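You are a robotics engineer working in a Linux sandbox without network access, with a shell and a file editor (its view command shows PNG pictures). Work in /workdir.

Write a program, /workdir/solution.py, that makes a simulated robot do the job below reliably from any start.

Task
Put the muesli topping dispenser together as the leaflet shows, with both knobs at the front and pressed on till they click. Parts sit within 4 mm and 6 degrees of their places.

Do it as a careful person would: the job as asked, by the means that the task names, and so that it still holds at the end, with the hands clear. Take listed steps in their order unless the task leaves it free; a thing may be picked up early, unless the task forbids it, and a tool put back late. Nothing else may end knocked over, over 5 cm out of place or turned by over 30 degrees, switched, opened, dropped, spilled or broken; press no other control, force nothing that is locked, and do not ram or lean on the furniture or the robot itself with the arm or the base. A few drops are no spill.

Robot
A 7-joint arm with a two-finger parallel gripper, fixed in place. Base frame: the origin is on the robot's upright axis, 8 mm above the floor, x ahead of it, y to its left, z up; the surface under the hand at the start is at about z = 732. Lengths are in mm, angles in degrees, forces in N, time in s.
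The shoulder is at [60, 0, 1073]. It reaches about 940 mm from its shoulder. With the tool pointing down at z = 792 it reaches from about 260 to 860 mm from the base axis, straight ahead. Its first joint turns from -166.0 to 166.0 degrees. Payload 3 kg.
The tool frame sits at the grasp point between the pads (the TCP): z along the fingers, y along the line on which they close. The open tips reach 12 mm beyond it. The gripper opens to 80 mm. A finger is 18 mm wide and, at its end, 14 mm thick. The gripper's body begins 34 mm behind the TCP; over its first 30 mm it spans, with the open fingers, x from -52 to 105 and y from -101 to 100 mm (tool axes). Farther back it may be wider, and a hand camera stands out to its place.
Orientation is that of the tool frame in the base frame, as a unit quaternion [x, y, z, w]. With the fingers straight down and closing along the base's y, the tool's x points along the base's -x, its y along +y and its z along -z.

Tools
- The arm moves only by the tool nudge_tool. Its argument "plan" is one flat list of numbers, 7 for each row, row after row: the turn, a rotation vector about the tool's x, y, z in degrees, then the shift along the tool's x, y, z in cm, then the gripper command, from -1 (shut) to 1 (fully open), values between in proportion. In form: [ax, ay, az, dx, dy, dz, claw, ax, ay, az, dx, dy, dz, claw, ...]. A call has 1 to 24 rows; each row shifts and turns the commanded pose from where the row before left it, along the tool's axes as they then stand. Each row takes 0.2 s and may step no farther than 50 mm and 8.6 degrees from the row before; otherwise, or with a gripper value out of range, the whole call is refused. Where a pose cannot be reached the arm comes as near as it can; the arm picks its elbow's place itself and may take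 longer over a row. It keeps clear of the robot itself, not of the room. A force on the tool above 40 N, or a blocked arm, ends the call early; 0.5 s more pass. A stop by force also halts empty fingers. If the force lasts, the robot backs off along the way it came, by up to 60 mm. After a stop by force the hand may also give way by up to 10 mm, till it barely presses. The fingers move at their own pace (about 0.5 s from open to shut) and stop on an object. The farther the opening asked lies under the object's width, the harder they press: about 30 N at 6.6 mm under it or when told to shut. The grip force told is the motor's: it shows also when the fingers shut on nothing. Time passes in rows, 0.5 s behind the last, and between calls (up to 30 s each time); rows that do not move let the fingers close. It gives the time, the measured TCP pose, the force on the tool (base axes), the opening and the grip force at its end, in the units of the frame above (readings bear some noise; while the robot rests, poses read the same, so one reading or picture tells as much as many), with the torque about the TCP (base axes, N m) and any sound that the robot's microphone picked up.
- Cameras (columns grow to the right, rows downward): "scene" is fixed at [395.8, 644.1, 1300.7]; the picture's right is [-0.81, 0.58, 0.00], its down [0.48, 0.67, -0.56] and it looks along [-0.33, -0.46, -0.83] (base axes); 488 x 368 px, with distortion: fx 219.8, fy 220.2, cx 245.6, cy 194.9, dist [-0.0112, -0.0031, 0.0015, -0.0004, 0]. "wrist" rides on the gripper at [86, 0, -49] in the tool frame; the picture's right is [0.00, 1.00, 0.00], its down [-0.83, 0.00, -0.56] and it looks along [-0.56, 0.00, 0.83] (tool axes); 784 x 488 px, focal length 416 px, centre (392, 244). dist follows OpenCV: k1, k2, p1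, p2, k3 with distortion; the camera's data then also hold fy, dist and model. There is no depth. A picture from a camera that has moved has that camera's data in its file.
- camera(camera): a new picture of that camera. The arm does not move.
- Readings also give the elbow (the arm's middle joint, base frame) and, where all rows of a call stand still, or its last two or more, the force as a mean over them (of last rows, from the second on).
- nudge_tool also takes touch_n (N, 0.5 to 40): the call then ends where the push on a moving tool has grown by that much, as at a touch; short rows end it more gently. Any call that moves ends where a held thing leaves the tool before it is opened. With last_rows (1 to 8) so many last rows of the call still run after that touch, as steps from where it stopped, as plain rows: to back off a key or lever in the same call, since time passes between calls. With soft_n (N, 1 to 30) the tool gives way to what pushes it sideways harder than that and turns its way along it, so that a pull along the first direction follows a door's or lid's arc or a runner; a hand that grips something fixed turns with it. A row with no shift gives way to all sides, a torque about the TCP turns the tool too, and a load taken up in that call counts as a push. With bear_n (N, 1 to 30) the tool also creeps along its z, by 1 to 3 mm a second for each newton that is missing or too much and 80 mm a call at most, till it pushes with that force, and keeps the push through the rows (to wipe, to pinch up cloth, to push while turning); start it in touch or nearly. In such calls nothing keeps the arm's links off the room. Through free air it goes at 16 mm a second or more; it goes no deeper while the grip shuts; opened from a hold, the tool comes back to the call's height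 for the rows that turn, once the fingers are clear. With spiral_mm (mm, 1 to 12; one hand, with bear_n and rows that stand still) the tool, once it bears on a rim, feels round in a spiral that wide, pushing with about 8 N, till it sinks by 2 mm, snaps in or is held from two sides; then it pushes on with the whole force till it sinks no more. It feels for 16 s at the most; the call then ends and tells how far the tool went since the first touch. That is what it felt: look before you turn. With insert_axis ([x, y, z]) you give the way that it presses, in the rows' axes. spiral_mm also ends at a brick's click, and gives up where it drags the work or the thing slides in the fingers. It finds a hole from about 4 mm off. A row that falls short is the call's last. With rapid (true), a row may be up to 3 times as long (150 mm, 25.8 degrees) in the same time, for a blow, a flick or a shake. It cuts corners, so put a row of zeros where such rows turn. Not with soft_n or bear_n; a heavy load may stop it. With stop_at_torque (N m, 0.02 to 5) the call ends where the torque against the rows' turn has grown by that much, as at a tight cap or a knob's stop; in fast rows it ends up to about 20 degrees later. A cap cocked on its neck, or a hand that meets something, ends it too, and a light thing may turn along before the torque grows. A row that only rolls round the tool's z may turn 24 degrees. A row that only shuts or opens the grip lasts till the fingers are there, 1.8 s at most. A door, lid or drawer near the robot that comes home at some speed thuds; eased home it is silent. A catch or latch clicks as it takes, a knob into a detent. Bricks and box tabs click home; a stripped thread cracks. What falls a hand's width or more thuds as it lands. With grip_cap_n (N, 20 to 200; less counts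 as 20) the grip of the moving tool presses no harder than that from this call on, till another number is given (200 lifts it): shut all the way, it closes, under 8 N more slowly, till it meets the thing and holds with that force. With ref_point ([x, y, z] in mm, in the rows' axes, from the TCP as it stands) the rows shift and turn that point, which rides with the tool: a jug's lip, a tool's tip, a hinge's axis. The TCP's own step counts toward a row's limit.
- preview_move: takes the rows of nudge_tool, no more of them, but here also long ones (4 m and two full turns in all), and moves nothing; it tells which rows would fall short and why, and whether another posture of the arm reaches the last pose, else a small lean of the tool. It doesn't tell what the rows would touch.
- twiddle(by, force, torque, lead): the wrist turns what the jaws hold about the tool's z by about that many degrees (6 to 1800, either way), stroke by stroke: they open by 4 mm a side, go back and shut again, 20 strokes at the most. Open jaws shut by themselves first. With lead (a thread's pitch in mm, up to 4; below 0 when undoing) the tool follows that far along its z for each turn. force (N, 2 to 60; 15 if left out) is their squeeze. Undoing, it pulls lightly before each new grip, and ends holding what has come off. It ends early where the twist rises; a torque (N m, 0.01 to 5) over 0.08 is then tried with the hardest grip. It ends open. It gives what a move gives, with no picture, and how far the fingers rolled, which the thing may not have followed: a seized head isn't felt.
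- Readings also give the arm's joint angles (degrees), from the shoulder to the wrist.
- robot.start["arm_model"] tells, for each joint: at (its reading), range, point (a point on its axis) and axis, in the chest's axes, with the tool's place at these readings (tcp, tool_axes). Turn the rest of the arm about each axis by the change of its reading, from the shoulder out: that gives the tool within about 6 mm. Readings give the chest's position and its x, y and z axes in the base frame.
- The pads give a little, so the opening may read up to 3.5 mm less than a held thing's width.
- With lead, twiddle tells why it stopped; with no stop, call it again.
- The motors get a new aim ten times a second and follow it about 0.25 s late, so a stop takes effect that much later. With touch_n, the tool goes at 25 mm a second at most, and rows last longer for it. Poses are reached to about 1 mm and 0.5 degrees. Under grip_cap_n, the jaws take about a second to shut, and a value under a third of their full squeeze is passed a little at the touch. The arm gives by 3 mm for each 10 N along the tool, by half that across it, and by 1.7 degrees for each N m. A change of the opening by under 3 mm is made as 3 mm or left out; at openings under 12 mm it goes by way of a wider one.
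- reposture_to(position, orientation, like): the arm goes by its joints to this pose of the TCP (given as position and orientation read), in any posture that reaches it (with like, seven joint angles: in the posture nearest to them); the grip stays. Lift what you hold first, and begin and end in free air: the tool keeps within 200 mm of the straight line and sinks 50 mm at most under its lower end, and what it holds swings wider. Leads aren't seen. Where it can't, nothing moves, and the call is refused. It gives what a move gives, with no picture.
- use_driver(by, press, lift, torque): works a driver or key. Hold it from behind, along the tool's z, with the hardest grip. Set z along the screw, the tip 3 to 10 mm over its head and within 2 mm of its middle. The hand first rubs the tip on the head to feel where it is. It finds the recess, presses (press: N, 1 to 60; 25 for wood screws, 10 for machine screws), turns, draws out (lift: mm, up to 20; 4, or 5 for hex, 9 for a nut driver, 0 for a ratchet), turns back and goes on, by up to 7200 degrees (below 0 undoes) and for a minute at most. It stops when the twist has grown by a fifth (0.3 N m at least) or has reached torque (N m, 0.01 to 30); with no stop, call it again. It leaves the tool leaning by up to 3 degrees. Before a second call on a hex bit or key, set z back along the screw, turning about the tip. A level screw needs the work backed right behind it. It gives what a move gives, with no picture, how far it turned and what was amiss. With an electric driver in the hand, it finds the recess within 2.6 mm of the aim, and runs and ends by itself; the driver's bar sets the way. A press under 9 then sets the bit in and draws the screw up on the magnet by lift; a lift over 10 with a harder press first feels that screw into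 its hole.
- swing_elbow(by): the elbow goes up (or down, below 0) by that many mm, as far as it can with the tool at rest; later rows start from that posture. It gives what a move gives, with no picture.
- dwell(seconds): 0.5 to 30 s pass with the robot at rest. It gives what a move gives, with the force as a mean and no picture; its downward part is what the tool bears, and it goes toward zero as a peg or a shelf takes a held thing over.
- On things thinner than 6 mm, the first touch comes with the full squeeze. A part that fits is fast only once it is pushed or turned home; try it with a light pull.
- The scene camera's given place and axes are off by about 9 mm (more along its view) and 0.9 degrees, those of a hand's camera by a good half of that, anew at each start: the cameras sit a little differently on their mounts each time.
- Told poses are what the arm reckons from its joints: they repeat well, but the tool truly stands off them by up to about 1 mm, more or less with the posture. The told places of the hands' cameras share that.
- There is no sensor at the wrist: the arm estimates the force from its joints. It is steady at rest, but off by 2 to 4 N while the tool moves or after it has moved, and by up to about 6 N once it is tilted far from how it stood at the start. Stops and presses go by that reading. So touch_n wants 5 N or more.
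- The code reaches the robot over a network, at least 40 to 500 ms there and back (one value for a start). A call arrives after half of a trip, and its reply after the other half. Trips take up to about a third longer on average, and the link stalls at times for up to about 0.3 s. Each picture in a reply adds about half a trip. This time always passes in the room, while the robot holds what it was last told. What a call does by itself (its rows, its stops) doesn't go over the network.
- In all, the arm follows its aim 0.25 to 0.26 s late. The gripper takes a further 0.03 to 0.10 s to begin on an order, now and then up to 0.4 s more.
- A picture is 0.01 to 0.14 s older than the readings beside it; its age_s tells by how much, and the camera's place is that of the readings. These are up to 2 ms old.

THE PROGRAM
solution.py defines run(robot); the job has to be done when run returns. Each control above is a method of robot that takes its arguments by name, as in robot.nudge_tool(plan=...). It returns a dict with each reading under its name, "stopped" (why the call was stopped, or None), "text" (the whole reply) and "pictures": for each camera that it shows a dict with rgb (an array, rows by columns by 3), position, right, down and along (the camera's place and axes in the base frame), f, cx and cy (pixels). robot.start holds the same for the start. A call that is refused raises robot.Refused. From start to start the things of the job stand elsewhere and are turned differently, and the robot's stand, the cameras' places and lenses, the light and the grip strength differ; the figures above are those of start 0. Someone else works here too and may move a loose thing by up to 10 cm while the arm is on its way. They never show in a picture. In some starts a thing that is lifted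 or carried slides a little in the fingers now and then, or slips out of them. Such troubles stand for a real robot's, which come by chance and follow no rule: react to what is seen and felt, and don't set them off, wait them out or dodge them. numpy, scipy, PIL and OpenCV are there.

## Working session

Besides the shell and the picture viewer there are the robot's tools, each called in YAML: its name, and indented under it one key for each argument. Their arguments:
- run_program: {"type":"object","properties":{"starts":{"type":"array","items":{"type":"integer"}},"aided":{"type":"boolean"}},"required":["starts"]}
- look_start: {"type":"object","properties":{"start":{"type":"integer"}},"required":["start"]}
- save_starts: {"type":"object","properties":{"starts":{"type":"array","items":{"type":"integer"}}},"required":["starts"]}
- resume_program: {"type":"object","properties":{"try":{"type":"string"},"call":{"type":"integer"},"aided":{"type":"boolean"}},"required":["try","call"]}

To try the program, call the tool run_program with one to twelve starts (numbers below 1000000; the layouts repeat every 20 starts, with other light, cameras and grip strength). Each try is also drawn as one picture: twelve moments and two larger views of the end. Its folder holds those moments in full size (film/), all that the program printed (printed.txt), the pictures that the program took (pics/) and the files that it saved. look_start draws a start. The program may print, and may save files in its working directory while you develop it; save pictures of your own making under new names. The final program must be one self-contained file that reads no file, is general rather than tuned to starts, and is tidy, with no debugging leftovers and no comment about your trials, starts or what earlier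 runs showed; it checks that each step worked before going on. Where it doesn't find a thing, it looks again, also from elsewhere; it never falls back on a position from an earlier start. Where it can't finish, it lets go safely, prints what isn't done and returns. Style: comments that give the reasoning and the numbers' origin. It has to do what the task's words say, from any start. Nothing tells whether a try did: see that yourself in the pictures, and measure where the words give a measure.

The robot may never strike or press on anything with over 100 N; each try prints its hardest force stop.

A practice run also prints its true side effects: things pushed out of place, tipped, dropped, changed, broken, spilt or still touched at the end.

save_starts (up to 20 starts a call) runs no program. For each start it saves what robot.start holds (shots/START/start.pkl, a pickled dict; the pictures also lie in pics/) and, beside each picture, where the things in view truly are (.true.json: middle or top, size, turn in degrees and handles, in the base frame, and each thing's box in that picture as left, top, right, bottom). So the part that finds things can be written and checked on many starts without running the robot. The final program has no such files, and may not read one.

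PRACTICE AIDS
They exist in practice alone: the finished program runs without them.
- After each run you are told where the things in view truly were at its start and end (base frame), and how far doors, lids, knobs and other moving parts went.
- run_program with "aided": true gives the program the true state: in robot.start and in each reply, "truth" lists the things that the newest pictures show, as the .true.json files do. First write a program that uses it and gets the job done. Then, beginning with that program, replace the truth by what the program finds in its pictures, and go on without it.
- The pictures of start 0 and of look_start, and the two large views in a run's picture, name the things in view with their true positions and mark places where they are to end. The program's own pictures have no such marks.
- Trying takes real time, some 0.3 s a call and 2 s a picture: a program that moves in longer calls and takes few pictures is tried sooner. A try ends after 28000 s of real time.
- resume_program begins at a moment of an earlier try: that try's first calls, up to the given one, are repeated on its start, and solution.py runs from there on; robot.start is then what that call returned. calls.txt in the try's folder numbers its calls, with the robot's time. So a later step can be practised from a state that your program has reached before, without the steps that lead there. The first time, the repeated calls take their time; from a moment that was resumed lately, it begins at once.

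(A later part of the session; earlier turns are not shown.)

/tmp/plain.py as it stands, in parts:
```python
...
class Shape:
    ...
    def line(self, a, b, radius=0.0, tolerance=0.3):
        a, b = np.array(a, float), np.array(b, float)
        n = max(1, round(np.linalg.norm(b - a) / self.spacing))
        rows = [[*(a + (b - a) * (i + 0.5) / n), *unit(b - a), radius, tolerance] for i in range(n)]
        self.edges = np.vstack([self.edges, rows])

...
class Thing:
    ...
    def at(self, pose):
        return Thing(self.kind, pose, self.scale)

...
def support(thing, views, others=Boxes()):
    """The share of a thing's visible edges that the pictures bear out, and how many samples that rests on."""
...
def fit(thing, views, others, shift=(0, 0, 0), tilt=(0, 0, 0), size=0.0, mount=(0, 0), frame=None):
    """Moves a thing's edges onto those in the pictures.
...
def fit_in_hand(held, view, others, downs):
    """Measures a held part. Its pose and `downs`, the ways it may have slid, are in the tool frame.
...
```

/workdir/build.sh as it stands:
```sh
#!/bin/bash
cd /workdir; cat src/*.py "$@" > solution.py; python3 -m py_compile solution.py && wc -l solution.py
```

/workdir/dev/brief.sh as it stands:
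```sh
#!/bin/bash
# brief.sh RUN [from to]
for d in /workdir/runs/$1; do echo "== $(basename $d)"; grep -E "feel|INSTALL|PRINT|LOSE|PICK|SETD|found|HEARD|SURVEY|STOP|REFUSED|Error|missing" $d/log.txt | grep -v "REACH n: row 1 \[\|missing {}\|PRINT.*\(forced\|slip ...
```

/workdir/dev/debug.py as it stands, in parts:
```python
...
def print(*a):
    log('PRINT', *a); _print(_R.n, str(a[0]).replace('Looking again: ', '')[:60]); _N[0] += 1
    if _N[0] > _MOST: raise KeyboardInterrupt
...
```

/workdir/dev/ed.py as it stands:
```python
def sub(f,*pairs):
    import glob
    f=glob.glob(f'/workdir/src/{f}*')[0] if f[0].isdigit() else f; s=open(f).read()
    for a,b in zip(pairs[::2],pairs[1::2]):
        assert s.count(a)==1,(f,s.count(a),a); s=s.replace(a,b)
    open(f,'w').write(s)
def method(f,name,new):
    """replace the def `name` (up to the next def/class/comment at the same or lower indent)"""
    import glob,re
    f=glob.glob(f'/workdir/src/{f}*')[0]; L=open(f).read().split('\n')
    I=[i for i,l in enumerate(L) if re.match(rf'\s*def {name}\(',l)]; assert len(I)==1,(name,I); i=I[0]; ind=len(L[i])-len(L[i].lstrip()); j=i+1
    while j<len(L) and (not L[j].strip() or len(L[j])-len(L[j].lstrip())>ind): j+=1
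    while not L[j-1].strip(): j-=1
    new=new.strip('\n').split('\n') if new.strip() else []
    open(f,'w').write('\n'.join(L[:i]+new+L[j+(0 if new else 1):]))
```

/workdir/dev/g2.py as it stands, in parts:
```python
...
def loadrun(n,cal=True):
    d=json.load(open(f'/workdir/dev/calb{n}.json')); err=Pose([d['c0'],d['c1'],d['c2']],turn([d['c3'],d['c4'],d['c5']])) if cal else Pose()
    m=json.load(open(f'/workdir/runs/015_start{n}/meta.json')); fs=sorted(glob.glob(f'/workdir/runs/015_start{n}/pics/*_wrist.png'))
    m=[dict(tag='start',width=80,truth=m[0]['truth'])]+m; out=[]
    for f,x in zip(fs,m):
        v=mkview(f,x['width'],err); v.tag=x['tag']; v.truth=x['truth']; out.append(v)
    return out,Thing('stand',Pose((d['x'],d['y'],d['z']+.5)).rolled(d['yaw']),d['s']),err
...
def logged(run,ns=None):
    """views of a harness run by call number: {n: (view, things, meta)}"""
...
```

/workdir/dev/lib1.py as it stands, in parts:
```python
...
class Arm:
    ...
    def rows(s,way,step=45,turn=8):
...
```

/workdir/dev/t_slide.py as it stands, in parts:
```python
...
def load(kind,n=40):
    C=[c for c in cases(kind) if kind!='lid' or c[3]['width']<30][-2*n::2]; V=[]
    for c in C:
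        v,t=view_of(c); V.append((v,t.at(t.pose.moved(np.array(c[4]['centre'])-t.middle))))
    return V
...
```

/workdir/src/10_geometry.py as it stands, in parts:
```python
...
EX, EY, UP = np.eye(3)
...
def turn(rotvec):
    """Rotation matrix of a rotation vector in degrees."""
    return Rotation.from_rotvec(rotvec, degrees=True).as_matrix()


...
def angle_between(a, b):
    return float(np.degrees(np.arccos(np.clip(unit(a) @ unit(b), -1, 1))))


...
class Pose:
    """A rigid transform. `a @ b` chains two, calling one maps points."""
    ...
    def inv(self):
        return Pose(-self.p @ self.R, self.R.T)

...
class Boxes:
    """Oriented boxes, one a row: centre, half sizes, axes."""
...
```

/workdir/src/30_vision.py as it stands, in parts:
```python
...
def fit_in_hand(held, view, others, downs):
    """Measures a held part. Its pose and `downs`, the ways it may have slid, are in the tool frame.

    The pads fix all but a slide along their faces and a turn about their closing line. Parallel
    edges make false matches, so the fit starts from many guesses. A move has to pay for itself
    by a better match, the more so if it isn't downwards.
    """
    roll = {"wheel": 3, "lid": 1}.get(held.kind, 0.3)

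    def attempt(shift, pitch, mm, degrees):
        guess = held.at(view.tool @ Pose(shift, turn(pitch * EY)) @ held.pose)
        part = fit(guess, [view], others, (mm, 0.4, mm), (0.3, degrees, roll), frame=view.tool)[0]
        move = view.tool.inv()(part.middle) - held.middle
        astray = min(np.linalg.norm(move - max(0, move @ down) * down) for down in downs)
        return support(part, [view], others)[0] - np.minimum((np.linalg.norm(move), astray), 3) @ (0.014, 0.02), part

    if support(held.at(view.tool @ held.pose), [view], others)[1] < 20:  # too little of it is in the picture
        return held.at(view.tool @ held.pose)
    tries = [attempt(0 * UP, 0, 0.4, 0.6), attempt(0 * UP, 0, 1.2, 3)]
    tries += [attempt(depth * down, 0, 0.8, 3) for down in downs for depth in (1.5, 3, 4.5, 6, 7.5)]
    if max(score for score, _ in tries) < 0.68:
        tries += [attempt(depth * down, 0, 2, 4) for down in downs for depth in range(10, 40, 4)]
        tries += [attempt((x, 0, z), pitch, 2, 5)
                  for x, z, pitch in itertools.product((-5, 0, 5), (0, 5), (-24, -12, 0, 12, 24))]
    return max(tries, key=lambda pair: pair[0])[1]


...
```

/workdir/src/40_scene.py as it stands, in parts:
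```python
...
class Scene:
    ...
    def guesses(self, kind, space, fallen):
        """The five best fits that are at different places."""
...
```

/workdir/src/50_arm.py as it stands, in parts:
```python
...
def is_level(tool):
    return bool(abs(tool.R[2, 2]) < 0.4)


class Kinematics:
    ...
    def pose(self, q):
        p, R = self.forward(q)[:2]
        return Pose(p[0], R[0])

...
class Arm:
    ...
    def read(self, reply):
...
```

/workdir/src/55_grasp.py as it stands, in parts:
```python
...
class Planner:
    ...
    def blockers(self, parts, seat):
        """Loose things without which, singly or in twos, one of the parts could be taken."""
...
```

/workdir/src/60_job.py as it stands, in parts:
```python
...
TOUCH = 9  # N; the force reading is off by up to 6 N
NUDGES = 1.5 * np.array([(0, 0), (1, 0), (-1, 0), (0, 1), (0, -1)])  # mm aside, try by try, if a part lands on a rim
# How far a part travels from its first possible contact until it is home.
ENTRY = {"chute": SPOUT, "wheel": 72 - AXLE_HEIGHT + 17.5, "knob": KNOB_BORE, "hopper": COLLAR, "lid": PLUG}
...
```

View /tmp/a.png

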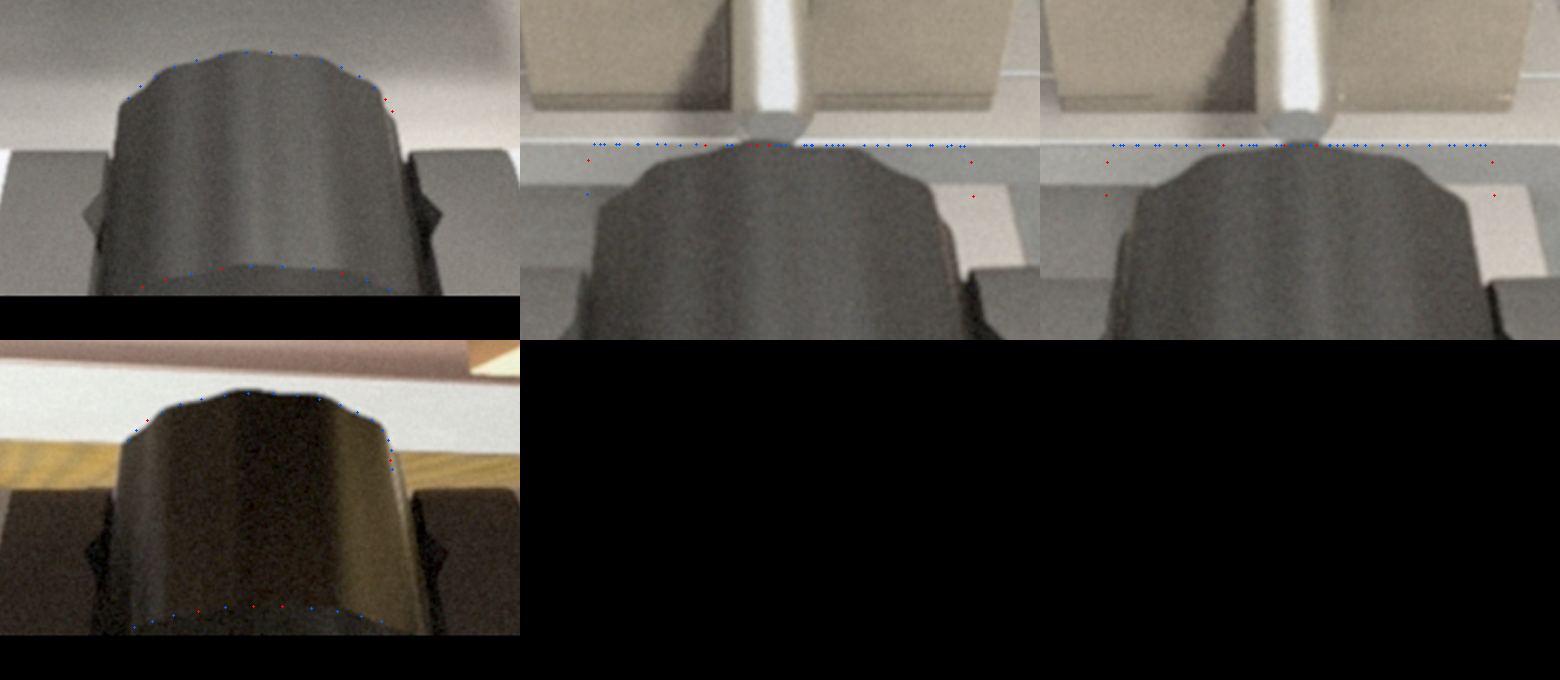

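```bash
cd /workdir && cat dev/g2.py | head -40; python3 - <<'E'
import sys; sys.path.insert(0,'/workdir/dev')
from ed import *
sub('30','''        return support(part, [view], others)[0] - np.minimum((np.linalg.norm(move), astray), 3) @ (0.014, 0.02), part
''','''        price = np.minimum((np.linalg.norm(move), astray), 3) @ (0.014, 0.02)
        price += 0.004 * max(0, angle_between(part.pose.R[:, 2], view.tool.R @ held.pose.R[:, 2]) - 8)
        return support(part, [view], others)[0] - price, part
''','''by a better match, the more so if it isn't downwards.''','''by a better match, the more so if it isn't downwards or comes with a large turn.''')
sub('60','''NUDGES = 1.5 * np.array([(0, 0), (1, 0), (-1, 0), (0, 1), (0, -1)])  # mm aside, try by try, if a part lands on a rim
''','''# Where to aim, try by try, if a part lands on a rim; 1.5 mm is what a chamfer takes up.
NUDGES = 1.5 * np.array([(0, 0), (1, 0), (-1, 0), (0, 1), (0, -1), (2, 0), (-2, 0)])
''')
E
cat > dev/t_rehold.py <<'E'
exec(open('/workdir/dev/g2.py').read())
import glob,os
# replays fit_in_hand from the previous logged in-hand pose; prints where it differs from the log or jumps
for d in sorted(glob.glob('/workdir/runs/'+sys.argv[1])):
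    run=os.path.basename(d); M=json.load(open(d+'/meta.json')); prev=None; n=0
    for m in M:
        if not m.get('held'): prev=None; continue
        v,th,_=logged(run,[m['n']])[m['n']]; now=th[-1].at(v.tool.inv()@th[-1].pose)
        if prev is not None and prev.kind==now.kind:
            v.blockers=Boxes(v.blockers.rows[:6]); others=sum([t.solid for t in th[:-1]],Boxes())
            p=fit_in_hand(prev,v,others,[UP]+[-UP@v.tool.R]*is_level(v.tool)); q=p.at(v.tool.inv()@p.pose); n+=1
            a=lambda x,y:(round(np.linalg.norm(x.middle-y.middle),1),round(angle_between(x.pose.R[:,2],y.pose.R[:,2])))
            if a(q,now)[0]>1.5 or a(q,now)[1]>3 or a(q,prev)[0]>2.5 or a(q,prev)[1]>5: print(run,m['n'],now.kind,'vs log',a(q,now),'vs prev',a(q,prev),(q.middle-prev.middle).round(1),'%.2f/%d'%support(p,[v],others))
            now=q
        prev=now
E
OMP_NUM_THREADS=1 python3 dev/t_rehold.py '048*' 2>&1 | sed 's/np.float64//g' & OMP_NUM_THREADS=1 python3 dev/t_rehold.py '04[67]*' 2>&1 | sed 's/np.float64//g'; wait
```

```text
import sys,json,glob,time
from PIL import Image
for f in ('10_geometry','20_shape','30_vision'): exec(compile(open(f'/workdir/src/{f}.py').read(),f'/workdir/src/{f}.py','exec'))
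np.set_printoptions(suppress=True,precision=2,linewidth=200)
RUNS=[21,23,26,30,33,34,35,4]
KIND={'dispenser stand':'stand','cream chute':'chute','green paddle wheel':'wheel','black knob':'knob','clear hopper':'hopper','hopper lid':'lid','wheel rest':'rest'}
def loadpic(f):
    d=json.load(open(f[:-4]+'.json')); d['rgb']=np.array(Image.open(f).convert('RGB')); return d
def mkview(f,width=80,err=Pose()):
    p=loadpic(f); told=Pose(p['position'],Rotation.from_matrix(np.array([p['right'],p['down'],p['along']]).T).as_matrix())
    v=View(p,told@TOLD_MOUNT.inv(),TOLD_MOUNT@err,fingers(width)); v.rgb=p['rgb']; v.file=f; return v
def loadrun(n,cal=True):
    d=json.load(open(f'/workdir/dev/calb{n}.json')); err=Pose([d['c0'],d['c1'],d['c2']],turn([d['c3'],d['c4'],d['c5']])) if cal else Pose()
    m=json.load(open(f'/workdir/runs/015_start{n}/meta.json')); fs=sorted(glob.glob(f'/workdir/runs/015_start{n}/pics/*_wrist.png'))
    m=[dict(tag='start',width=80,truth=m[0]['truth'])]+m; out=[]
    for f,x in zip(fs,m):
        v=mkview(f,x['width'],err); v.tag=x['tag']; v.truth=x['truth']; out.append(v)
    return out,Thing('stand',Pose((d['x'],d['y'],d['z']+.5)).rolled(d['yaw']),d['s']),err
def draw(items,out,cols=3,size=(520,390),crop=True):
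    """items: (view, things, others)"""
    M=Image.new('RGB',(size[0]*cols,size[1]*((len(items)+cols-1)//cols)))
    for i,(v,things,others) in enumerate(items):
        U=[np.zeros((0,2))];W=[np.zeros(0)]
        for t in things:
            w=v.visible(t,sum([o.solid for o in things if o is not t],others))
            if w.any():
                uv,_,off,st=v.edges_near(t,w,4); U.append(uv); W.append((st*np.exp(-.5*(off/1.3)**2)).max(1))
        uv=np.vstack(U); w=np.concatenate(W)
        lo,hi=(uv.min(0)-25,uv.max(0)+25) if crop and len(uv) else (np.zeros(2),v.size); k=min(np.array(size)/(hi-lo)); c=(lo+hi)/2
        T=np.array([[k,0,size[0]/2-k*c[0]],[0,k,size[1]/2-k*c[1]]]); im=cv2.warpAffine((255*(v.rgb/255.)**.7).astype(np.uint8),T,size,flags=cv2.INTER_CUBIC)
        for p,ww in zip(uv@T[:,:2].T+T[:,2],w): cv2.circle(im,tuple(np.round(p).astype(int).tolist()),1,(0,90,255) if ww>.4 else (255,0,0),-1)
        M.paste(Image.fromarray(im),(i%cols*size[0],i//cols*size[1]))
    M.save(out)
def logged(run,ns=None):
    """views of a harness run by call number: {n: (view, things, meta)}"""
    run=glob.glob(f'/workdir/runs/{run}')[0]; m=json.load(open(run+'/meta.json')); fs=sorted(glob.glob(run+'/pics/*_wrist.png'),key=lambda f:int(f.split('/')[-1].split('_')[0]))[1:]; out={}
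    assert len(fs)>=len(m),(len(fs),len(m))
    for f,x in zip(fs,m):
        if 'mount' in x and (ns is None or x['n'] in ns):
            p=loadpic(f); v=View(p,Pose(x['p'],x['R']),Pose(*x['mount']),fingers(x['width'])); v.rgb=p['rgb']; v.file=f
Traceback (most recent call last):
  File "/workdir/dev/t_rehold.py", line 11, in <module>
    p=fit_in_hand(prev,v,others,[UP]+[-UP@v.tool.R]*is_level(v.tool)); q=p.at(v.tool.inv()@p.pose); n+=1
                                                    ^^^^^^^^
NameError: name 'is_level' is not defined
Traceback (most recent call last):
  File "/workdir/dev/t_rehold.py", line 11, in <module>
    p=fit_in_hand(prev,v,others,[UP]+[-UP@v.tool.R]*is_level(v.tool)); q=p.at(v.tool.inv()@p.pose); n+=1
                                                    ^^^^^^^^
NameError: name 'is_level' is not defined
```

```bash
cd /workdir && sed -i 's/^import glob,os$/import glob,os\nis_level=lambda t: bool(abs(t.R[2,2])<0.4)/' dev/t_rehold.py; (OMP_NUM_THREADS=1 python3 dev/t_rehold.py '048*' 2>&1 | sed 's/np.float64//g' > /tmp/r1) & OMP_NUM_THREADS=1 python3 dev/t_rehold.py '04[67]*' 2>&1 | sed 's/np.float64//g'; wait; cat /tmp/r1
```

```text
048_start6035 281 knob vs log ((7.2), 35) vs prev ((0.1), 0) [-0.  -0.1 -0. ] 0.66/25
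048_start6035 284 knob vs log ((7.3), 35) vs prev ((0.0), 0) [-0. -0.  0.] 0.71/25
048_start6035 295 knob vs log ((6.8), 7) vs prev ((0.2), 0) [-0.1  0.2 -0.1] 0.64/23
048_start6035 338 knob vs log ((9.4), 32) vs prev ((2.8), 3) [-1.9  0.1  2. ] 0.72/29
048_start6035 341 knob vs log ((8.9), 34) vs prev ((1.0), 1) [ 0.6 -0.  -0.7] 0.75/28
```

```bash
cd /workdir && python3 - <<'E'
import sys; sys.path.insert(0,'/workdir/dev')
from ed import *
method('30','fit_in_hand','''
def fit_in_hand(held, view, others, downs):
    """Measures a held part. Its pose and `downs`, the ways it may have slid, are in the tool frame.

    The pads fix all but a slide along their faces and a turn about their closing line. Parallel
    edges make false matches, so the fit starts from many guesses. A move has to pay for itself by
    a better match, the more so if it isn't downwards, turns the part far, or few edges show.
    """
    roll = {"wheel": 3, "lid": 1}.get(held.kind, 0.3)
    unmoved = held.at(view.tool @ held.pose)
    shown = support(unmoved, [view], others)[1]
    if shown < 20:  # too little of it is in the picture
        return unmoved

    def attempt(shift, pitch, mm, degrees):
        guess = held.at(view.tool @ Pose(shift, turn(pitch * EY)) @ held.pose)
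        part = fit(guess, [view], others, (mm, 0.4, mm), (0.3, degrees, roll), frame=view.tool)[0]
        move = view.tool.inv()(part.middle) - held.middle
        astray = min(np.linalg.norm(move - max(0, move @ down) * down) for down in downs)
        price = np.minimum((np.linalg.norm(move), astray), 3) @ (0.014, 0.02) * max(1, 80 / shown) ** 0.5
        price += 0.004 * max(0, angle_between(part.pose.R[:, 2], unmoved.pose.R[:, 2]) - 8)
        return support(part, [view], others)[0] - price, part

    tries = [attempt(0 * UP, 0, 0.4, 0.6), attempt(0 * UP, 0, 1.2, 3)]
    tries += [attempt(depth * down, 0, 0.8, 3) for down in downs for depth in (1.5, 3, 4.5, 6, 7.5)]
    if max(score for score, _ in tries) < 0.68:
        tries += [attempt(depth * down, 0, 2, 4) for down in downs for depth in range(10, 40, 4)]
        tries += [attempt((x, 0, z), pitch, 2, 5)
                  for x, z, pitch in itertools.product((-5, 0, 5), (0, 5), (-24, -12, 0, 12, 24))]
    return max(tries, key=lambda pair: pair[0])[1]
''')
E
(OMP_NUM_THREADS=1 python3 dev/t_rehold.py '04[58]*' 2>&1 | sed 's/np.float64//g' > /tmp/r1) & OMP_NUM_THREADS=1 python3 dev/t_rehold.py '048*' 2>&1 | sed 's/np.float64//g'; wait; tail -3 /tmp/r1; cat dev/t_slide.py | head -30
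```

```text
048_start6035 281 knob vs log ((7.2), 35) vs prev ((0.1), 0) [-0.  -0.1 -0. ] 0.66/25
048_start6035 284 knob vs log ((7.3), 35) vs prev ((0.0), 0) [-0. -0.  0.] 0.71/25
048_start6035 295 knob vs log ((6.8), 7) vs prev ((0.2), 0) [-0.1  0.2 -0.1] 0.64/23
048_start6035 338 knob vs log ((8.0), 35) vs prev ((0.1), 0) [ 0.1 -0.1  0.1] 0.61/27
048_start6035 341 knob vs log ((9.2), 33) vs prev ((2.3), 2) [-1.6  0.1  1.6] 0.75/28
    run=os.path.basename(d); M=json.load(open(d+'/meta.json')); prev=None; n=0
                                         ~~~~^^^^^^^^^^^^^^^^
FileNotFoundError: [Errno 2] No such file or directory: '/workdir/runs/045_start106/meta.json'
import sys; KK=sys.argv[1:]; sys.argv=['x']
exec(open('/workdir/dev/t_held.py').read())
def wheel2(hub=7.5,hi=54,lo=10,end=80,re=2.8,face=1.35,tip=17.2,sp=1.5,r2=4,z2=79):
    shape=Shape(80,60,Boxes(),spacing=8); shape.cylinder(4,54,79); shape.solid+=post(5.5,10,54)
    for yaw in range(0,360,60):
        R=turn(yaw*UP); shape.solid += box(0, tip, -face, face, lo, hi, yaw)
        for f in (-face,face):
            shape.spacing=8; shape.line(R @ (tip, f, lo), R @ (tip, f, hi)); shape.spacing=sp
            for z in (lo,hi): shape.line(R @ (8, f, z), R @ (16.5, f, z))
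    shape.spacing=sp/1.5; shape.circle(re,end); shape.circle(hub,hi); shape.circle(4,hi); shape.circle(r2,z2)
    return shape
def multi(p,v,starts,w,pen,pitch=3):
    o=Boxes(); roll={"wheel": 3, "lid": 1}.get(p.kind, 0.3)
    F=[fit(p,[v],o,(.4,.4,.4),(0.3,.6,roll),frame=v.tool)[0]]
    F+=[fit(p.at(p.pose.moved(v.tool.R[:,2]*d)),[v],o,(w,0.4,w),(0.3,pitch,roll),frame=v.tool)[0] for d in starts]
    return max(F,key=lambda f:support(f,[v])[0]-pen*min(4,np.linalg.norm(f.middle-p.middle)))
def load(kind,n=40):
    C=[c for c in cases(kind) if kind!='lid' or c[3]['width']<30][-2*n::2]; V=[]
    for c in C:
        v,t=view_of(c); V.append((v,t.at(t.pose.moved(np.array(c[4]['centre'])-t.middle))))
    return V
def ev(name,V,f,show=False):
    rng=np.random.default_rng(0); out=[]; T=[]
    for slid in (0,1,1):
        E=[]
        for v,t in V:
            t=t.at(t.pose); d=Pose((rng.normal(0,.5+.7*slid),0,rng.normal(0,.5)-slid*rng.uniform(1.5,7)),turn(rng.normal(0,.3+3*slid)*EY))
            s=f(t.at(v.tool@d@v.tool.inv()@t.pose),v); E.append((s.middle-t.middle)@v.tool.R)
            if np.linalg.norm(E[-1])>2: T+=[(v,[s],Boxes())]
        E=np.array(E); d=np.linalg.norm(E,axis=1); out.append('m%s sd%s >2: %d/%d max %.1f'%(E.mean(0).round(1)[::2],E.std(0).round(1)[::2],(d>2).sum(),len(d),d.max()))
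```

```bash
cd /workdir && ./build.sh dev/debug.py && rm -rf runs/0[0-3]*/film && df -h /workdir | tail -1
```

```text
2006 solution.py
/dev/vda        252G  6.4G   75G   8% /
```

run_program:
  starts: [11040,12041,13042,14043,15044,16045,17046,18047,19048,20049]

```text
start 11040: the program ran to its end; ended at 760 s after 391 calls; force stops 0; side effects: none; picture: runs/049_start11040/film.png
truly, at the start (base frame, mm): cream chute middle [41.0, 653.0, 771.0], turned -144.0 degrees; green paddle wheel middle [545.0, 323.0, 781.0], turned -34.0 degrees; clear hopper middle [77.0, 760.0, 791.0], turned -39.0 degrees; hopper lid middle [594.0, 401.0, 751.0], turned -34.0 degrees; cream chute middle [118.0, 593.0, 771.0], turned -165.0 degrees; green paddle wheel middle [628.0, 268.0, 781.0], turned -34.0 degrees; clear hopper middle [137.0, 696.0, 791.0], turned 63.0 degrees; hopper lid middle [681.0, 343.0, 751.0], turned -34.0 degrees; black knob middle [491.0, 248.0, 747.0], turned 146.0 degrees; black knob middle [578.0, 190.0, 747.0], turned 146.0 degrees; dispenser stand middle [345.0, 494.0, 770.0], turned -36.0 degrees; wheel rest middle [586.0, 295.0, 744.0], turned -34.0 degrees; wheel tray middle [586.0, 295.0, 738.0], turned -34.0 degrees
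truly, at the end (base frame, mm): cream chute middle [309.0, 528.0, 821.0], turned -37.0 degrees; green paddle wheel middle [304.0, 521.0, 829.0], turned 143.0 degrees; clear hopper middle [309.0, 528.0, 902.0], turned -36.0 degrees; hopper lid middle [308.0, 528.0, 963.0], turned -36.0 degrees; cream chute middle [388.0, 468.0, 821.0], turned 144.0 degrees; green paddle wheel middle [384.0, 461.0, 829.0], turned 144.0 degrees; clear hopper middle [388.0, 468.0, 902.0], turned 54.0 degrees; hopper lid middle [389.0, 467.0, 963.0], turned -36.0 degrees; black knob middle [282.0, 493.0, 829.0], turned -37.0 degrees; black knob middle [363.0, 432.0, 829.0], turned -36.0 degrees; dispenser stand middle [345.0, 495.0, 770.0], turned -36.0 degrees
391 The dispenser is assembled and both knobs have clicked.

start 12041: the program ran to its end; ended at 733 s after 402 calls; force stops 0; side effects: none; picture: runs/049_start12041/film.png
truly, at the start (base frame, mm): cream chute middle [111.0, 594.0, 777.0], turned 23.0 degrees; green paddle wheel middle [522.0, 142.0, 781.0], turned -23.0 degrees; clear hopper middle [174.0, 660.0, 799.0], turned -41.0 degrees; hopper lid middle [591.0, 282.0, 755.0], turned -45.0 degrees; cream chute middle [164.0, 505.0, 777.0], turned 138.0 degrees; green paddle wheel middle [605.0, 141.0, 788.0], turned -45.0 degrees; clear hopper middle [219.0, 568.0, 799.0], turned -147.0 degrees; hopper lid middle [668.0, 205.0, 755.0], turned -45.0 degrees; black knob middle [464.0, 156.0, 751.0], turned 135.0 degrees; black knob middle [541.0, 78.0, 751.0], turned 135.0 degrees; chute tray middle [182.0, 578.0, 741.0], turned -41.0 degrees; dispenser stand middle [392.0, 390.0, 777.0], turned -47.0 degrees
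truly, at the end (base frame, mm): cream chute middle [358.0, 434.0, 832.0], turned 133.0 degrees; green paddle wheel middle [353.0, 430.0, 840.0], turned 133.0 degrees; clear hopper middle [358.0, 434.0, 920.0], turned -47.0 degrees; hopper lid middle [357.0, 434.0, 987.0], turned 43.0 degrees; cream chute middle [432.0, 353.0, 832.0], turned 133.0 degrees; green paddle wheel middle [425.0, 347.0, 840.0], turned 133.0 degrees; clear hopper middle [432.0, 353.0, 920.0], turned -137.0 degrees; hopper lid middle [431.0, 353.0, 987.0], turned -47.0 degrees; black knob middle [324.0, 403.0, 840.0], turned -47.0 degrees; black knob middle [396.0, 320.0, 840.0], turned -47.0 degrees; dispenser stand middle [392.0, 390.0, 777.0], turned -47.0 degrees; chute tray middle [182.0, 578.0, 741.0], turned -41.0 degrees
402 The dispenser is assembled and both knobs have clicked.

start 13042: the program ran to its end; ended at 712 s after 421 calls; force stops 0; side effects: none; picture: runs/049_start13042/film.png
truly, at the start (base frame, mm): cream chute middle [77.0, 725.0, 785.0], turned -86.0 degrees; green paddle wheel middle [623.0, 379.0, 796.0], turned -45.0 degrees; clear hopper middle [159.0, 775.0, 806.0], turned -56.0 degrees; hopper lid middle [686.0, 446.0, 765.0], turned -45.0 degrees; cream chute middle [187.0, 660.0, 785.0], turned 157.0 degrees; green paddle wheel middle [696.0, 307.0, 796.0], turned -45.0 degrees; clear hopper middle [248.0, 737.0, 806.0], turned -33.0 degrees; hopper lid middle [763.0, 371.0, 765.0], turned -45.0 degrees; black knob middle [557.0, 315.0, 761.0], turned 135.0 degrees; black knob middle [633.0, 240.0, 761.0], turned 135.0 degrees; dispenser stand middle [412.0, 549.0, 784.0], turned -35.0 degrees; wheel rest middle [660.0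, 343.0, 758.0], turned -45.0 degrees; wheel tray middle [660.0, 343.0, 752.0], turned -45.0 degrees
truly, at the end (base frame, mm): cream chute middle [374.0, 584.0, 836.0], turned -36.0 degrees; green paddle wheel middle [369.0, 577.0, 844.0], turned 145.0 degrees; clear hopper middle [374.0, 585.0, 919.0], turned -125.0 degrees; hopper lid middle [373.0, 585.0, 982.0], turned -36.0 degrees; cream chute middle [458.0, 524.0, 836.0], turned 144.0 degrees; green paddle wheel middle [454.0, 519.0, 844.0], turned 144.0 degrees; clear hopper middle [458.0, 524.0, 919.0], turned -36.0 degrees; hopper lid middle [458.0, 525.0, 982.0], turned -36.0 degrees; black knob middle [348.0, 548.0, 844.0], turned -35.0 degrees; black knob middle [433.0, 489.0, 844.0], turned -36.0 degrees; dispenser stand middle [412.0, 550.0, 784.0], turned -35.0 degrees
421 The dispenser is assembled and both knobs have clicked.

start 14043: the program ran to its end; ended at 672 s after 401 calls; force stops 0; side effects: none; picture: runs/049_start14043/film.png
truly, at the start (base frame, mm): cream chute middle [308.0, 558.0, 778.0], turned 137.0 degrees; green paddle wheel middle [632.0, 130.0, 782.0], turned -50.0 degrees; clear hopper middle [386.0, 615.0, 797.0], turned -129.0 degrees; hopper lid middle [754.0, 204.0, 758.0], turned -54.0 degrees; cream chute middle [374.0, 496.0, 778.0], turned -147.0 degrees; green paddle wheel middle [745.0, 67.0, 788.0], turned -54.0 degrees; clear hopper middle [417.0, 547.0, 797.0], turned -48.0 degrees; hopper lid middle [821.0, 114.0, 758.0], turned -54.0 degrees; black knob middle [611.0, 99.0, 754.0], turned 126.0 degrees; black knob middle [678.0, 9.0, 754.0], turned 126.0 degrees; chute tray middle [334.0, 555.0, 746.0], turned -48.0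 degrees
truly, at the end (base frame, mm): cream chute middle [510.0, 392.0, 826.0], turned 130.0 degrees; green paddle wheel middle [505.0, 386.0, 833.0], turned 130.0 degrees; clear hopper middle [511.0, 391.0, 904.0], turned -140.0 degrees; hopper lid middle [511.0, 390.0, 964.0], turned 40.0 degrees; cream chute middle [573.0, 317.0, 826.0], turned 130.0 degrees; green paddle wheel middle [568.0, 313.0, 833.0], turned 130.0 degrees; clear hopper middle [573.0, 317.0, 904.0], turned -140.0 degrees; hopper lid middle [573.0, 317.0, 964.0], turned -50.0 degrees; black knob middle [478.0, 364.0, 833.0], turned -50.0 degrees; black knob middle [541.0, 291.0, 833.0], turned -50.0 degrees; dispenser stand middle [538.0, 351.0, 777.0], turned -50.0 degrees; chute tray middle [334.0, 555.0, 746.0], turned -48.0 degrees
401 The dispenser is assembled and both knobs have clicked.

start 15044: the program ran to its end; ended at 752 s after 437 calls; force stops 0; side effects: none; picture: runs/049_start15044/film.png
truly, at the start (base frame, mm): cream chute middle [155.0, 622.0, 778.0], turned -37.0 degrees; green paddle wheel middle [634.0, 276.0, 788.0], turned -38.0 degrees; clear hopper middle [207.0, 672.0, 798.0], turned 131.0 degrees; hopper lid middle [690.0, 355.0, 757.0], turned -38.0 degrees; cream chute middle [253.0, 587.0, 778.0], turned 128.0 degrees; green paddle wheel middle [715.0, 213.0, 788.0], turned -38.0 degrees; clear hopper middle [326.0, 647.0, 798.0], turned -37.0 degrees; hopper lid middle [778.0, 286.0, 757.0], turned -38.0 degrees; black knob middle [571.0, 203.0, 753.0], turned 142.0 degrees; black knob middle [659.0, 134.0, 753.0], turned 142.0 degrees; dispenser stand middle [467.0, 453.0, 777.0], turned -43.0 degrees
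truly, at the end (base frame, mm): cream chute middle [508.0, 423.0, 829.0], turned -43.0 degrees; green paddle wheel middle [427.0, 484.0, 836.0], turned 137.0 degrees; clear hopper middle [508.0, 423.0, 911.0], turned 137.0 degrees; hopper lid middle [435.0, 491.0, 974.0], turned 47.0 degrees; cream chute middle [433.0, 491.0, 829.0], turned 137.0 degrees; green paddle wheel middle [502.0, 417.0, 836.0], turned 137.0 degrees; clear hopper middle [434.0, 491.0, 911.0], turned -43.0 degrees; hopper lid middle [508.0, 423.0, 974.0], turned -43.0 degrees; black knob middle [403.0, 457.0, 836.0], turned -43.0 degrees; black knob middle [477.0, 390.0, 836.0], turned -43.0 degrees; dispenser stand middle [467.0, 453.0, 777.0], turned -43.0 degrees; chute tray middle [241.0, 635.0, 744.0], turned -37.0 degrees
437 The dispenser is assembled and both knobs have clicked.

start 16045: the program ran to its end; ended at 975 s after 489 calls; force stops 0; side effects: none; picture: runs/049_start16045/film.png
truly, at the start (base frame, mm): cream chute middle [172.0, 493.0, 774.0], turned 91.0 degrees; green paddle wheel middle [637.0, 179.0, 785.0], turned -39.0 degrees; clear hopper middle [238.0, 645.0, 795.0], turned -59.0 degrees; hopper lid middle [696.0, 260.0, 754.0], turned -39.0 degrees; cream chute middle [242.0, 454.0, 774.0], turned -41.0 degrees; green paddle wheel middle [716.0, 116.0, 785.0], turned -39.0 degrees; clear hopper middle [325.0, 549.0, 795.0], turned -41.0 degrees; hopper lid middle [781.0, 191.0, 754.0], turned -39.0 degrees; black knob middle [571.0, 104.0, 750.0], turned 141.0 degrees; black knob middle [656.0, 36.0, 750.0], turned 141.0 degrees; chute tray middle [238.0, 541.0, 741.0], turned -41.0 degrees
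truly, at the end (base frame, mm): cream chute middle [436.0, 397.0, 825.0], turned 138.0 degrees; green paddle wheel middle [432.0, 392.0, 833.0], turned 139.0 degrees; clear hopper middle [436.0, 397.0, 907.0], turned -42.0 degrees; hopper lid middle [435.0, 396.0, 969.0], turned -42.0 degrees; cream chute middle [513.0, 330.0, 825.0], turned -42.0 degrees; green paddle wheel middle [507.0, 324.0, 833.0], turned 139.0 degrees; clear hopper middle [513.0, 330.0, 907.0], turned -42.0 degrees; hopper lid middle [513.0, 331.0, 969.0], turned -41.0 degrees; black knob middle [408.0, 365.0, 833.0], turned -41.0 degrees; black knob middle [484.0, 296.0, 833.0], turned -41.0 degrees; dispenser stand middle [471.0, 360.0, 774.0], turned -42.0 degrees; chute tray middle [238.0, 541.0, 741.0], turned -41.0 degrees
246 the knob has slipped out.
286 the knob has slipped out.
489 The dispenser is assembled and both knobs have clicked.

start 17046: the program ran to its end; ended at 619 s after 391 calls; force stops 0; side effects: none; picture: runs/049_start17046/film.png
truly, at the start (base frame, mm): cream chute middle [344.0, 456.0, 790.0], turned 33.0 degrees; green paddle wheel middle [685.0, 24.0, 801.0], turned -59.0 degrees; clear hopper middle [413.0, 559.0, 812.0], turned 141.0 degrees; hopper lid middle [770.0, 69.0, 768.0], turned -59.0 degrees; cream chute middle [383.0, 402.0, 790.0], turned -64.0 degrees; green paddle wheel middle [742.0, -70.0, 801.0], turned -59.0 degrees; clear hopper middle [464.0, 495.0, 812.0], turned 39.0 degrees; hopper lid middle [821.0, -15.0, 768.0], turned -59.0 degrees; black knob middle [606.0, -30.0, 763.0], turned 121.0 degrees; black knob middle [656.0, -114.0, 763.0], turned 121.0 degrees; dispenser stand middle [574.0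, 238.0, 789.0], turned -59.0 degrees; wheel rest middle [713.0, -23.0, 760.0], turned -59.0 degrees; wheel tray middle [713.0, -23.0, 754.0], turned -59.0 degrees
truly, at the end (base frame, mm): cream chute middle [550.0, 287.0, 845.0], turned -59.0 degrees; green paddle wheel middle [543.0, 283.0, 853.0], turned 121.0 degrees; clear hopper middle [550.0, 287.0, 933.0], turned 121.0 degrees; hopper lid middle [550.0, 286.0, 1001.0], turned 31.0 degrees; cream chute middle [607.0, 194.0, 845.0], turned 121.0 degrees; green paddle wheel middle [599.0, 190.0, 853.0], turned 122.0 degrees; clear hopper middle [607.0, 195.0, 933.0], turned -59.0 degrees; hopper lid middle [606.0, 195.0, 1001.0], turned -59.0 degrees; black knob middle [510.0, 263.0, 853.0], turned -59.0 degrees; black knob middle [565.0, 169.0, 853.0], turned -58.0 degrees; dispenser stand middle [574.0, 238.0, 789.0], turned -59.0 degrees; chute tray middle [414.0, 476.0, 754.0], turned -64.0 degrees
391 The dispenser is assembled and both knobs have clicked.

start 18047: the program ran to its end; ended at 1048 s after 600 calls; force stops 0; side effects: none; picture: runs/049_start18047/film.png
truly, at the start (base frame, mm): cream chute middle [230.0, 633.0, 773.0], turned -53.0 degrees; green paddle wheel middle [617.0, 187.0, 784.0], turned -60.0 degrees; clear hopper middle [329.0, 691.0, 796.0], turned 79.0 degrees; hopper lid middle [708.0, 233.0, 751.0], turned -60.0 degrees; cream chute middle [296.0, 545.0, 773.0], turned -53.0 degrees; green paddle wheel middle [585.0, 113.0, 778.0], turned -79.0 degrees; clear hopper middle [369.0, 592.0, 796.0], turned -85.0 degrees; hopper lid middle [757.0, 146.0, 751.0], turned -60.0 degrees; black knob middle [531.0, 133.0, 747.0], turned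 120.0 degrees; black knob middle [580.0, 46.0, 747.0], turned 120.0 degrees; chute tray middle [314.0, 628.0, 737.0], turned -53.0 degrees; dispenser stand middle [508.0, 381.0, 773.0], turned -57.0 degrees
truly, at the end (base frame, mm): cream chute middle [483.0, 430.0, 829.0], turned -57.0 degrees; green paddle wheel middle [535.0, 334.0, 837.0], turned -57.0 degrees; clear hopper middle [482.0, 431.0, 917.0], turned 33.0 degrees; hopper lid middle [543.0, 340.0, 985.0], turned -58.0 degrees; cream chute middle [542.0, 339.0, 829.0], turned -57.0 degrees; green paddle wheel middle [477.0, 427.0, 837.0], turned 123.0 degrees; clear hopper middle [542.0, 340.0, 917.0], turned -148.0 degrees; hopper lid middle [482.0, 432.0, 985.0], turned -57.0 degrees; black knob middle [444.0, 406.0, 837.0], turned -57.0 degrees; black knob middle [502.0, 313.0, 837.0], turned -57.0 degrees; dispenser stand middle [508.0, 381.0, 773.0], turned -57.0 degrees
171 the wheel can't be fitted as it is held.
253 the wheel can't be fitted as it is held.
600 The dispenser is assembled and both knobs have clicked.

start 19048: the program ran to its end; ended at 613 s after 387 calls; force stops 0; side effects: none; picture: runs/049_start19048/film.png
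truly, at the start (base frame, mm): cream chute middle [296.0, 667.0, 788.0], turned -72.0 degrees; green paddle wheel middle [653.0, 259.0, 798.0], turned -50.0 degrees; clear hopper middle [335.0, 748.0, 809.0], turned -142.0 degrees; hopper lid middle [721.0, 317.0, 766.0], turned -50.0 degrees; cream chute middle [360.0, 600.0, 788.0], turned -57.0 degrees; green paddle wheel middle [722.0, 177.0, 798.0], turned -50.0 degrees; clear hopper middle [409.0, 672.0, 809.0], turned -110.0 degrees; hopper lid middle [790.0, 235.0, 766.0], turned -50.0 degrees; black knob middle [585.0, 201.0, 762.0], turned 130.0 degrees; black knob middle [654.0, 119.0, 762.0], turned 130.0 degrees; dispenser stand middle [541.0, 450.0, 787.0], turned -55.0 degrees; chute tray middle [375.0, 680.0, 752.0], turned -57.0 degrees
truly, at the end (base frame, mm): cream chute middle [515.0, 499.0, 842.0], turned -55.0 degrees; green paddle wheel middle [509.0, 494.0, 850.0], turned 125.0 degrees; clear hopper middle [515.0, 498.0, 929.0], turned -145.0 degrees; hopper lid middle [515.0, 498.0, 995.0], turned 35.0 degrees; cream chute middle [577.0, 410.0, 842.0], turned -55.0 degrees; green paddle wheel middle [569.0, 404.0, 850.0], turned 125.0 degrees; clear hopper middle [577.0, 411.0, 929.0], turned -145.0 degrees; hopper lid middle [577.0, 411.0, 995.0], turned -55.0 degrees; black knob middle [477.0, 471.0, 850.0], turned -55.0 degrees; black knob middle [538.0, 382.0, 850.0], turned -55.0 degrees; dispenser stand middle [541.0, 451.0, 787.0], turned -55.0 degrees; chute tray middle [375.0, 680.0, 752.0], turned -57.0 degrees
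387 The dispenser is assembled and both knobs have clicked.

start 20049: the program ran to its end; ended at 637 s after 377 calls; force stops 0; side effects: none; picture: runs/049_start20049/film.png
truly, at the start (base frame, mm): cream chute middle [142.0, 546.0, 783.0], turned -40.0 degrees; green paddle wheel middle [642.0, 244.0, 793.0], turned -44.0 degrees; clear hopper middle [188.0, 624.0, 804.0], turned -104.0 degrees; hopper lid middle [711.0, 319.0, 762.0], turned -44.0 degrees; cream chute middle [221.0, 497.0, 783.0], turned -25.0 degrees; green paddle wheel middle [716.0, 172.0, 793.0], turned -44.0 degrees; clear hopper middle [287.0, 564.0, 804.0], turned 104.0 degrees; hopper lid middle [789.0, 244.0, 762.0], turned -44.0 degrees; black knob middle [569.0, 172.0, 758.0], turned 136.0 degrees; black knob middle [647.0, 96.0, 758.0], turned 136.0 degrees
truly, at the end (base frame, mm): cream chute middle [421.0, 451.0, 834.0], turned -38.0 degrees; green paddle wheel middle [416.0, 444.0, 842.0], turned 142.0 degrees; clear hopper middle [420.0, 452.0, 918.0], turned -128.0 degrees; hopper lid middle [502.0, 390.0, 981.0], turned 53.0 degrees; cream chute middle [504.0, 389.0, 834.0], turned -38.0 degrees; green paddle wheel middle [498.0, 383.0, 842.0], turned 142.0 degrees; clear hopper middle [503.0, 390.0, 918.0], turned 53.0 degrees; hopper lid middle [420.0, 452.0, 981.0], turned -37.0 degrees; black knob middle [393.0, 415.0, 842.0], turned -38.0 degrees; black knob middle [475.0, 353.0, 842.0], turned -38.0 degrees; dispenser stand middle [459.0, 416.0, 782.0], turned -37.0 degrees; chute tray middle [230.0, 558.0, 749.0], turned -40.0 degrees
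377 The dispenser is assembled and both knobs have clicked.
```

```bash
cd /workdir && dev/brief.sh '049_start16045' 215 380; dev/brief.sh '049_start18047' 120 400; awk '$1>=140 && $1<=380' runs/049_start18047/log.txt | grep -E "held|PICK|closed" | cut -c1-150; grep -c "feel short [1-9][0-9]\|feel short [3-9]" runs/049*/log.txt | grep -v ":0"
```

```text
== 049_start16045
 | 216 knob 0.0 [0.08] I233
244 STOP nudge_tool stopped in row 7: the held thing left the tool; the commanded pose is now the measured one
266   found loose knob@[ 139.1 -106.8   13.7] t87 y160 0.57/313 err  | 266 knob 13.0 touch [2.23] I278
284 STOP nudge_tool stopped in row 5: the held thing left the tool; the commanded pose is now the measured one
303   found loose knob@[ 137.6 -221.7    9.9] t179 y83 0.79/261 err  | 303 knob 13.7 [0.50]
314 SETDOWN [0.79]
338   found loose knob@[ 372.6 -102.2   17.3] t88 y-101 0.68/295 err  | 338 knob 12.8 [0.13] I349 [2.22] snap | 374 hopper 0.0
== 049_start18047
 [-0.42] | 127 wheel 0.0 [0.10] I145 touch [19.11] touch [16.93]
171 PRINT Looking again: the wheel can't be fitted as it is held.
172 SETDOWN touch [9.49] touch [9.29] touch [9.59] touch [9.29] touch [9.09] touch [9.09] touch [8.89]
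229   found loose wheel@[321.9 -10.9  62.7] t0 y-0 0.69/448 err  | 229 wheel 0.0 [-0.24] I240
253 PRINT Looking again: the wheel can't be fitted as it is held.
254 SETDOWN touch [9.22] touch [9.42] touch [9.32] touch [9.32] touch [9.62] touch [9.62] touch [9.32]
311   found loose wheel@[309.4 -86.4  19.8] t91 y76 0.73/423 err  | 311 knob 0.0 [-0.10]
322 SETDOWN [0.64]
349   found loose knob@[-375.5 -102.8   15.9] t2 y70 0.87/328 err  | 349 wheel 9.1 [-0.05] I362 [0.04] | 378 knob 0.0 [-0.28] I391
144   closed 7.60 of 8.33
156     held wheel [-0.1  0.   0.3] [-0.   0.4 -0.7] 0.85/105 w 7.60 err 
159     held wheel [0.2 0.1 0.1] [-0.   0.1 -0.9] 0.83/105 w 7.60 err 
165     held wheel [-0.8  0.5  1.4] [-0.7 -0.4  3.4] 0.48/105 w 7.60 err 
171     held wheel [0.3 0.7 0.2] [ 1.6 30.5 -3.1] 0.60/124 w 8.00 err 
171 PRINT Looking again: the wheel can't be fitted as it is held.
174     held wheel [-1.5  1.4  1.4] [ 2.  34.7 -6.1] 0.65/120 w 8.00 err 
185     held wheel [-5.8  0.9  6.8] [ 0.9 45.1 -5.1] 0.59/118 w 8.00 err 
189     held wheel [-6.   0.4  7. ] [ 0.5 46.  -4.6] 0.57/120 w 8.00 err 
193     held wheel [-5.9  0.1  6.8] [ 0.2 45.9 -4.1] 0.58/119 w 8.00 err 
197     held wheel [-5.7  0.3  6.6] [ 0.2 46.  -4.4] 0.60/120 w 8.00 err 
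201     held wheel [-5.7  0.2  6.4] [-0.1 46.  -4.3] 0.57/119 w 8.00 err 
207     held wheel [-5.2  0.   5.8] [-0.2 45.1 -4. ] 0.59/117 w 8.00 err 
211     held wheel [-5.1  0.1  5.6] [-0.2 45.4 -4.1] 0.60/118 w 8.00 err 
229 PICK wheel@[321.9 -10.9  62.7] t0 y-0 cost 0.0 [ 0.   0.  79.2] tilt 0 wy 5
239   closed 7.60 of 8.33
253     held wheel [-1.3  0.1 13.7] [ -0.7 -11.6   1.2] 0.82/122 w 7.40 err 
253 PRINT Looking again: the wheel can't be fitted as it is held.
256     held wheel [-1.4  0.  13.7] [ -0.8 -12.2   1.1] 0.84/123 w 7.40 err 
267     held wheel [-1.9  0.  13.9] [ -0.9 -18.3   1.1] 0.83/115 w 7.40 err 
271     held wheel [-1.4 -0.1 13.5] [ -0.8 -17.4   1.4] 0.81/116 w 7.40 err 
275     held wheel [-1.1 -0.1 13.3] [ -0.7 -16.5   1.5] 0.82/116 w 7.40 err 
279     held wheel [-0.9 -0.2 13.1] [ -0.6 -15.5   1.6] 0.81/120 w 7.40 err 
283     held wheel [-1.1 -0.2 13.2] [ -0.4 -14.6   1.5] 0.80/122 w 7.40 err 
287     held wheel [-0.8 -0.2 13. ] [ -0.2 -14.    1.6] 0.81/121 w 7.40 err 
293     held wheel [-0.5 -0.3 12.8] [  0.3 -13.1   1.9] 0.81/121 w 7.40 err 
311 PICK knob@[ 322.6 -119.5   15. ] t0 y10 cost 0.0 [ 0.   0.  17.7] tilt 0 wy 50
321   closed 30.40 of 31.25
324     held knob [ 0.7 -0.1 -0.2] [ 0.  -0.6  0. ] 0.68/72 w 30.40 err 
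331     held knob [ 0.6 -0.1 -0.2] [ 0.  -0.4  0. ] 0.72/72 w 30.40 err 
349 PICK wheel@[309.4 -86.4  19.8] t91 y76 cost 9.1 [ 0.   0.  79.2] tilt 2 wy -25
361   closed 7.60 of 8.33
368     held wheel [-0. -0. -0.] [ 0. -0. -0.] 0.22/4 w 7.60 err 
371     held wheel [-0. -0. -0.] [ 0. -0.  0.] 0.15/4 w 7.60 err 
378 PICK knob@[ 220.3 -116.3   13.3] t0 y0 cost 0.0 [ 0.   0.  17.7] tilt 0 wy -1
runs/049_start14043/log.txt:2
runs/049_start15044/log.txt:1
runs/049_start18047/log.txt:16
```

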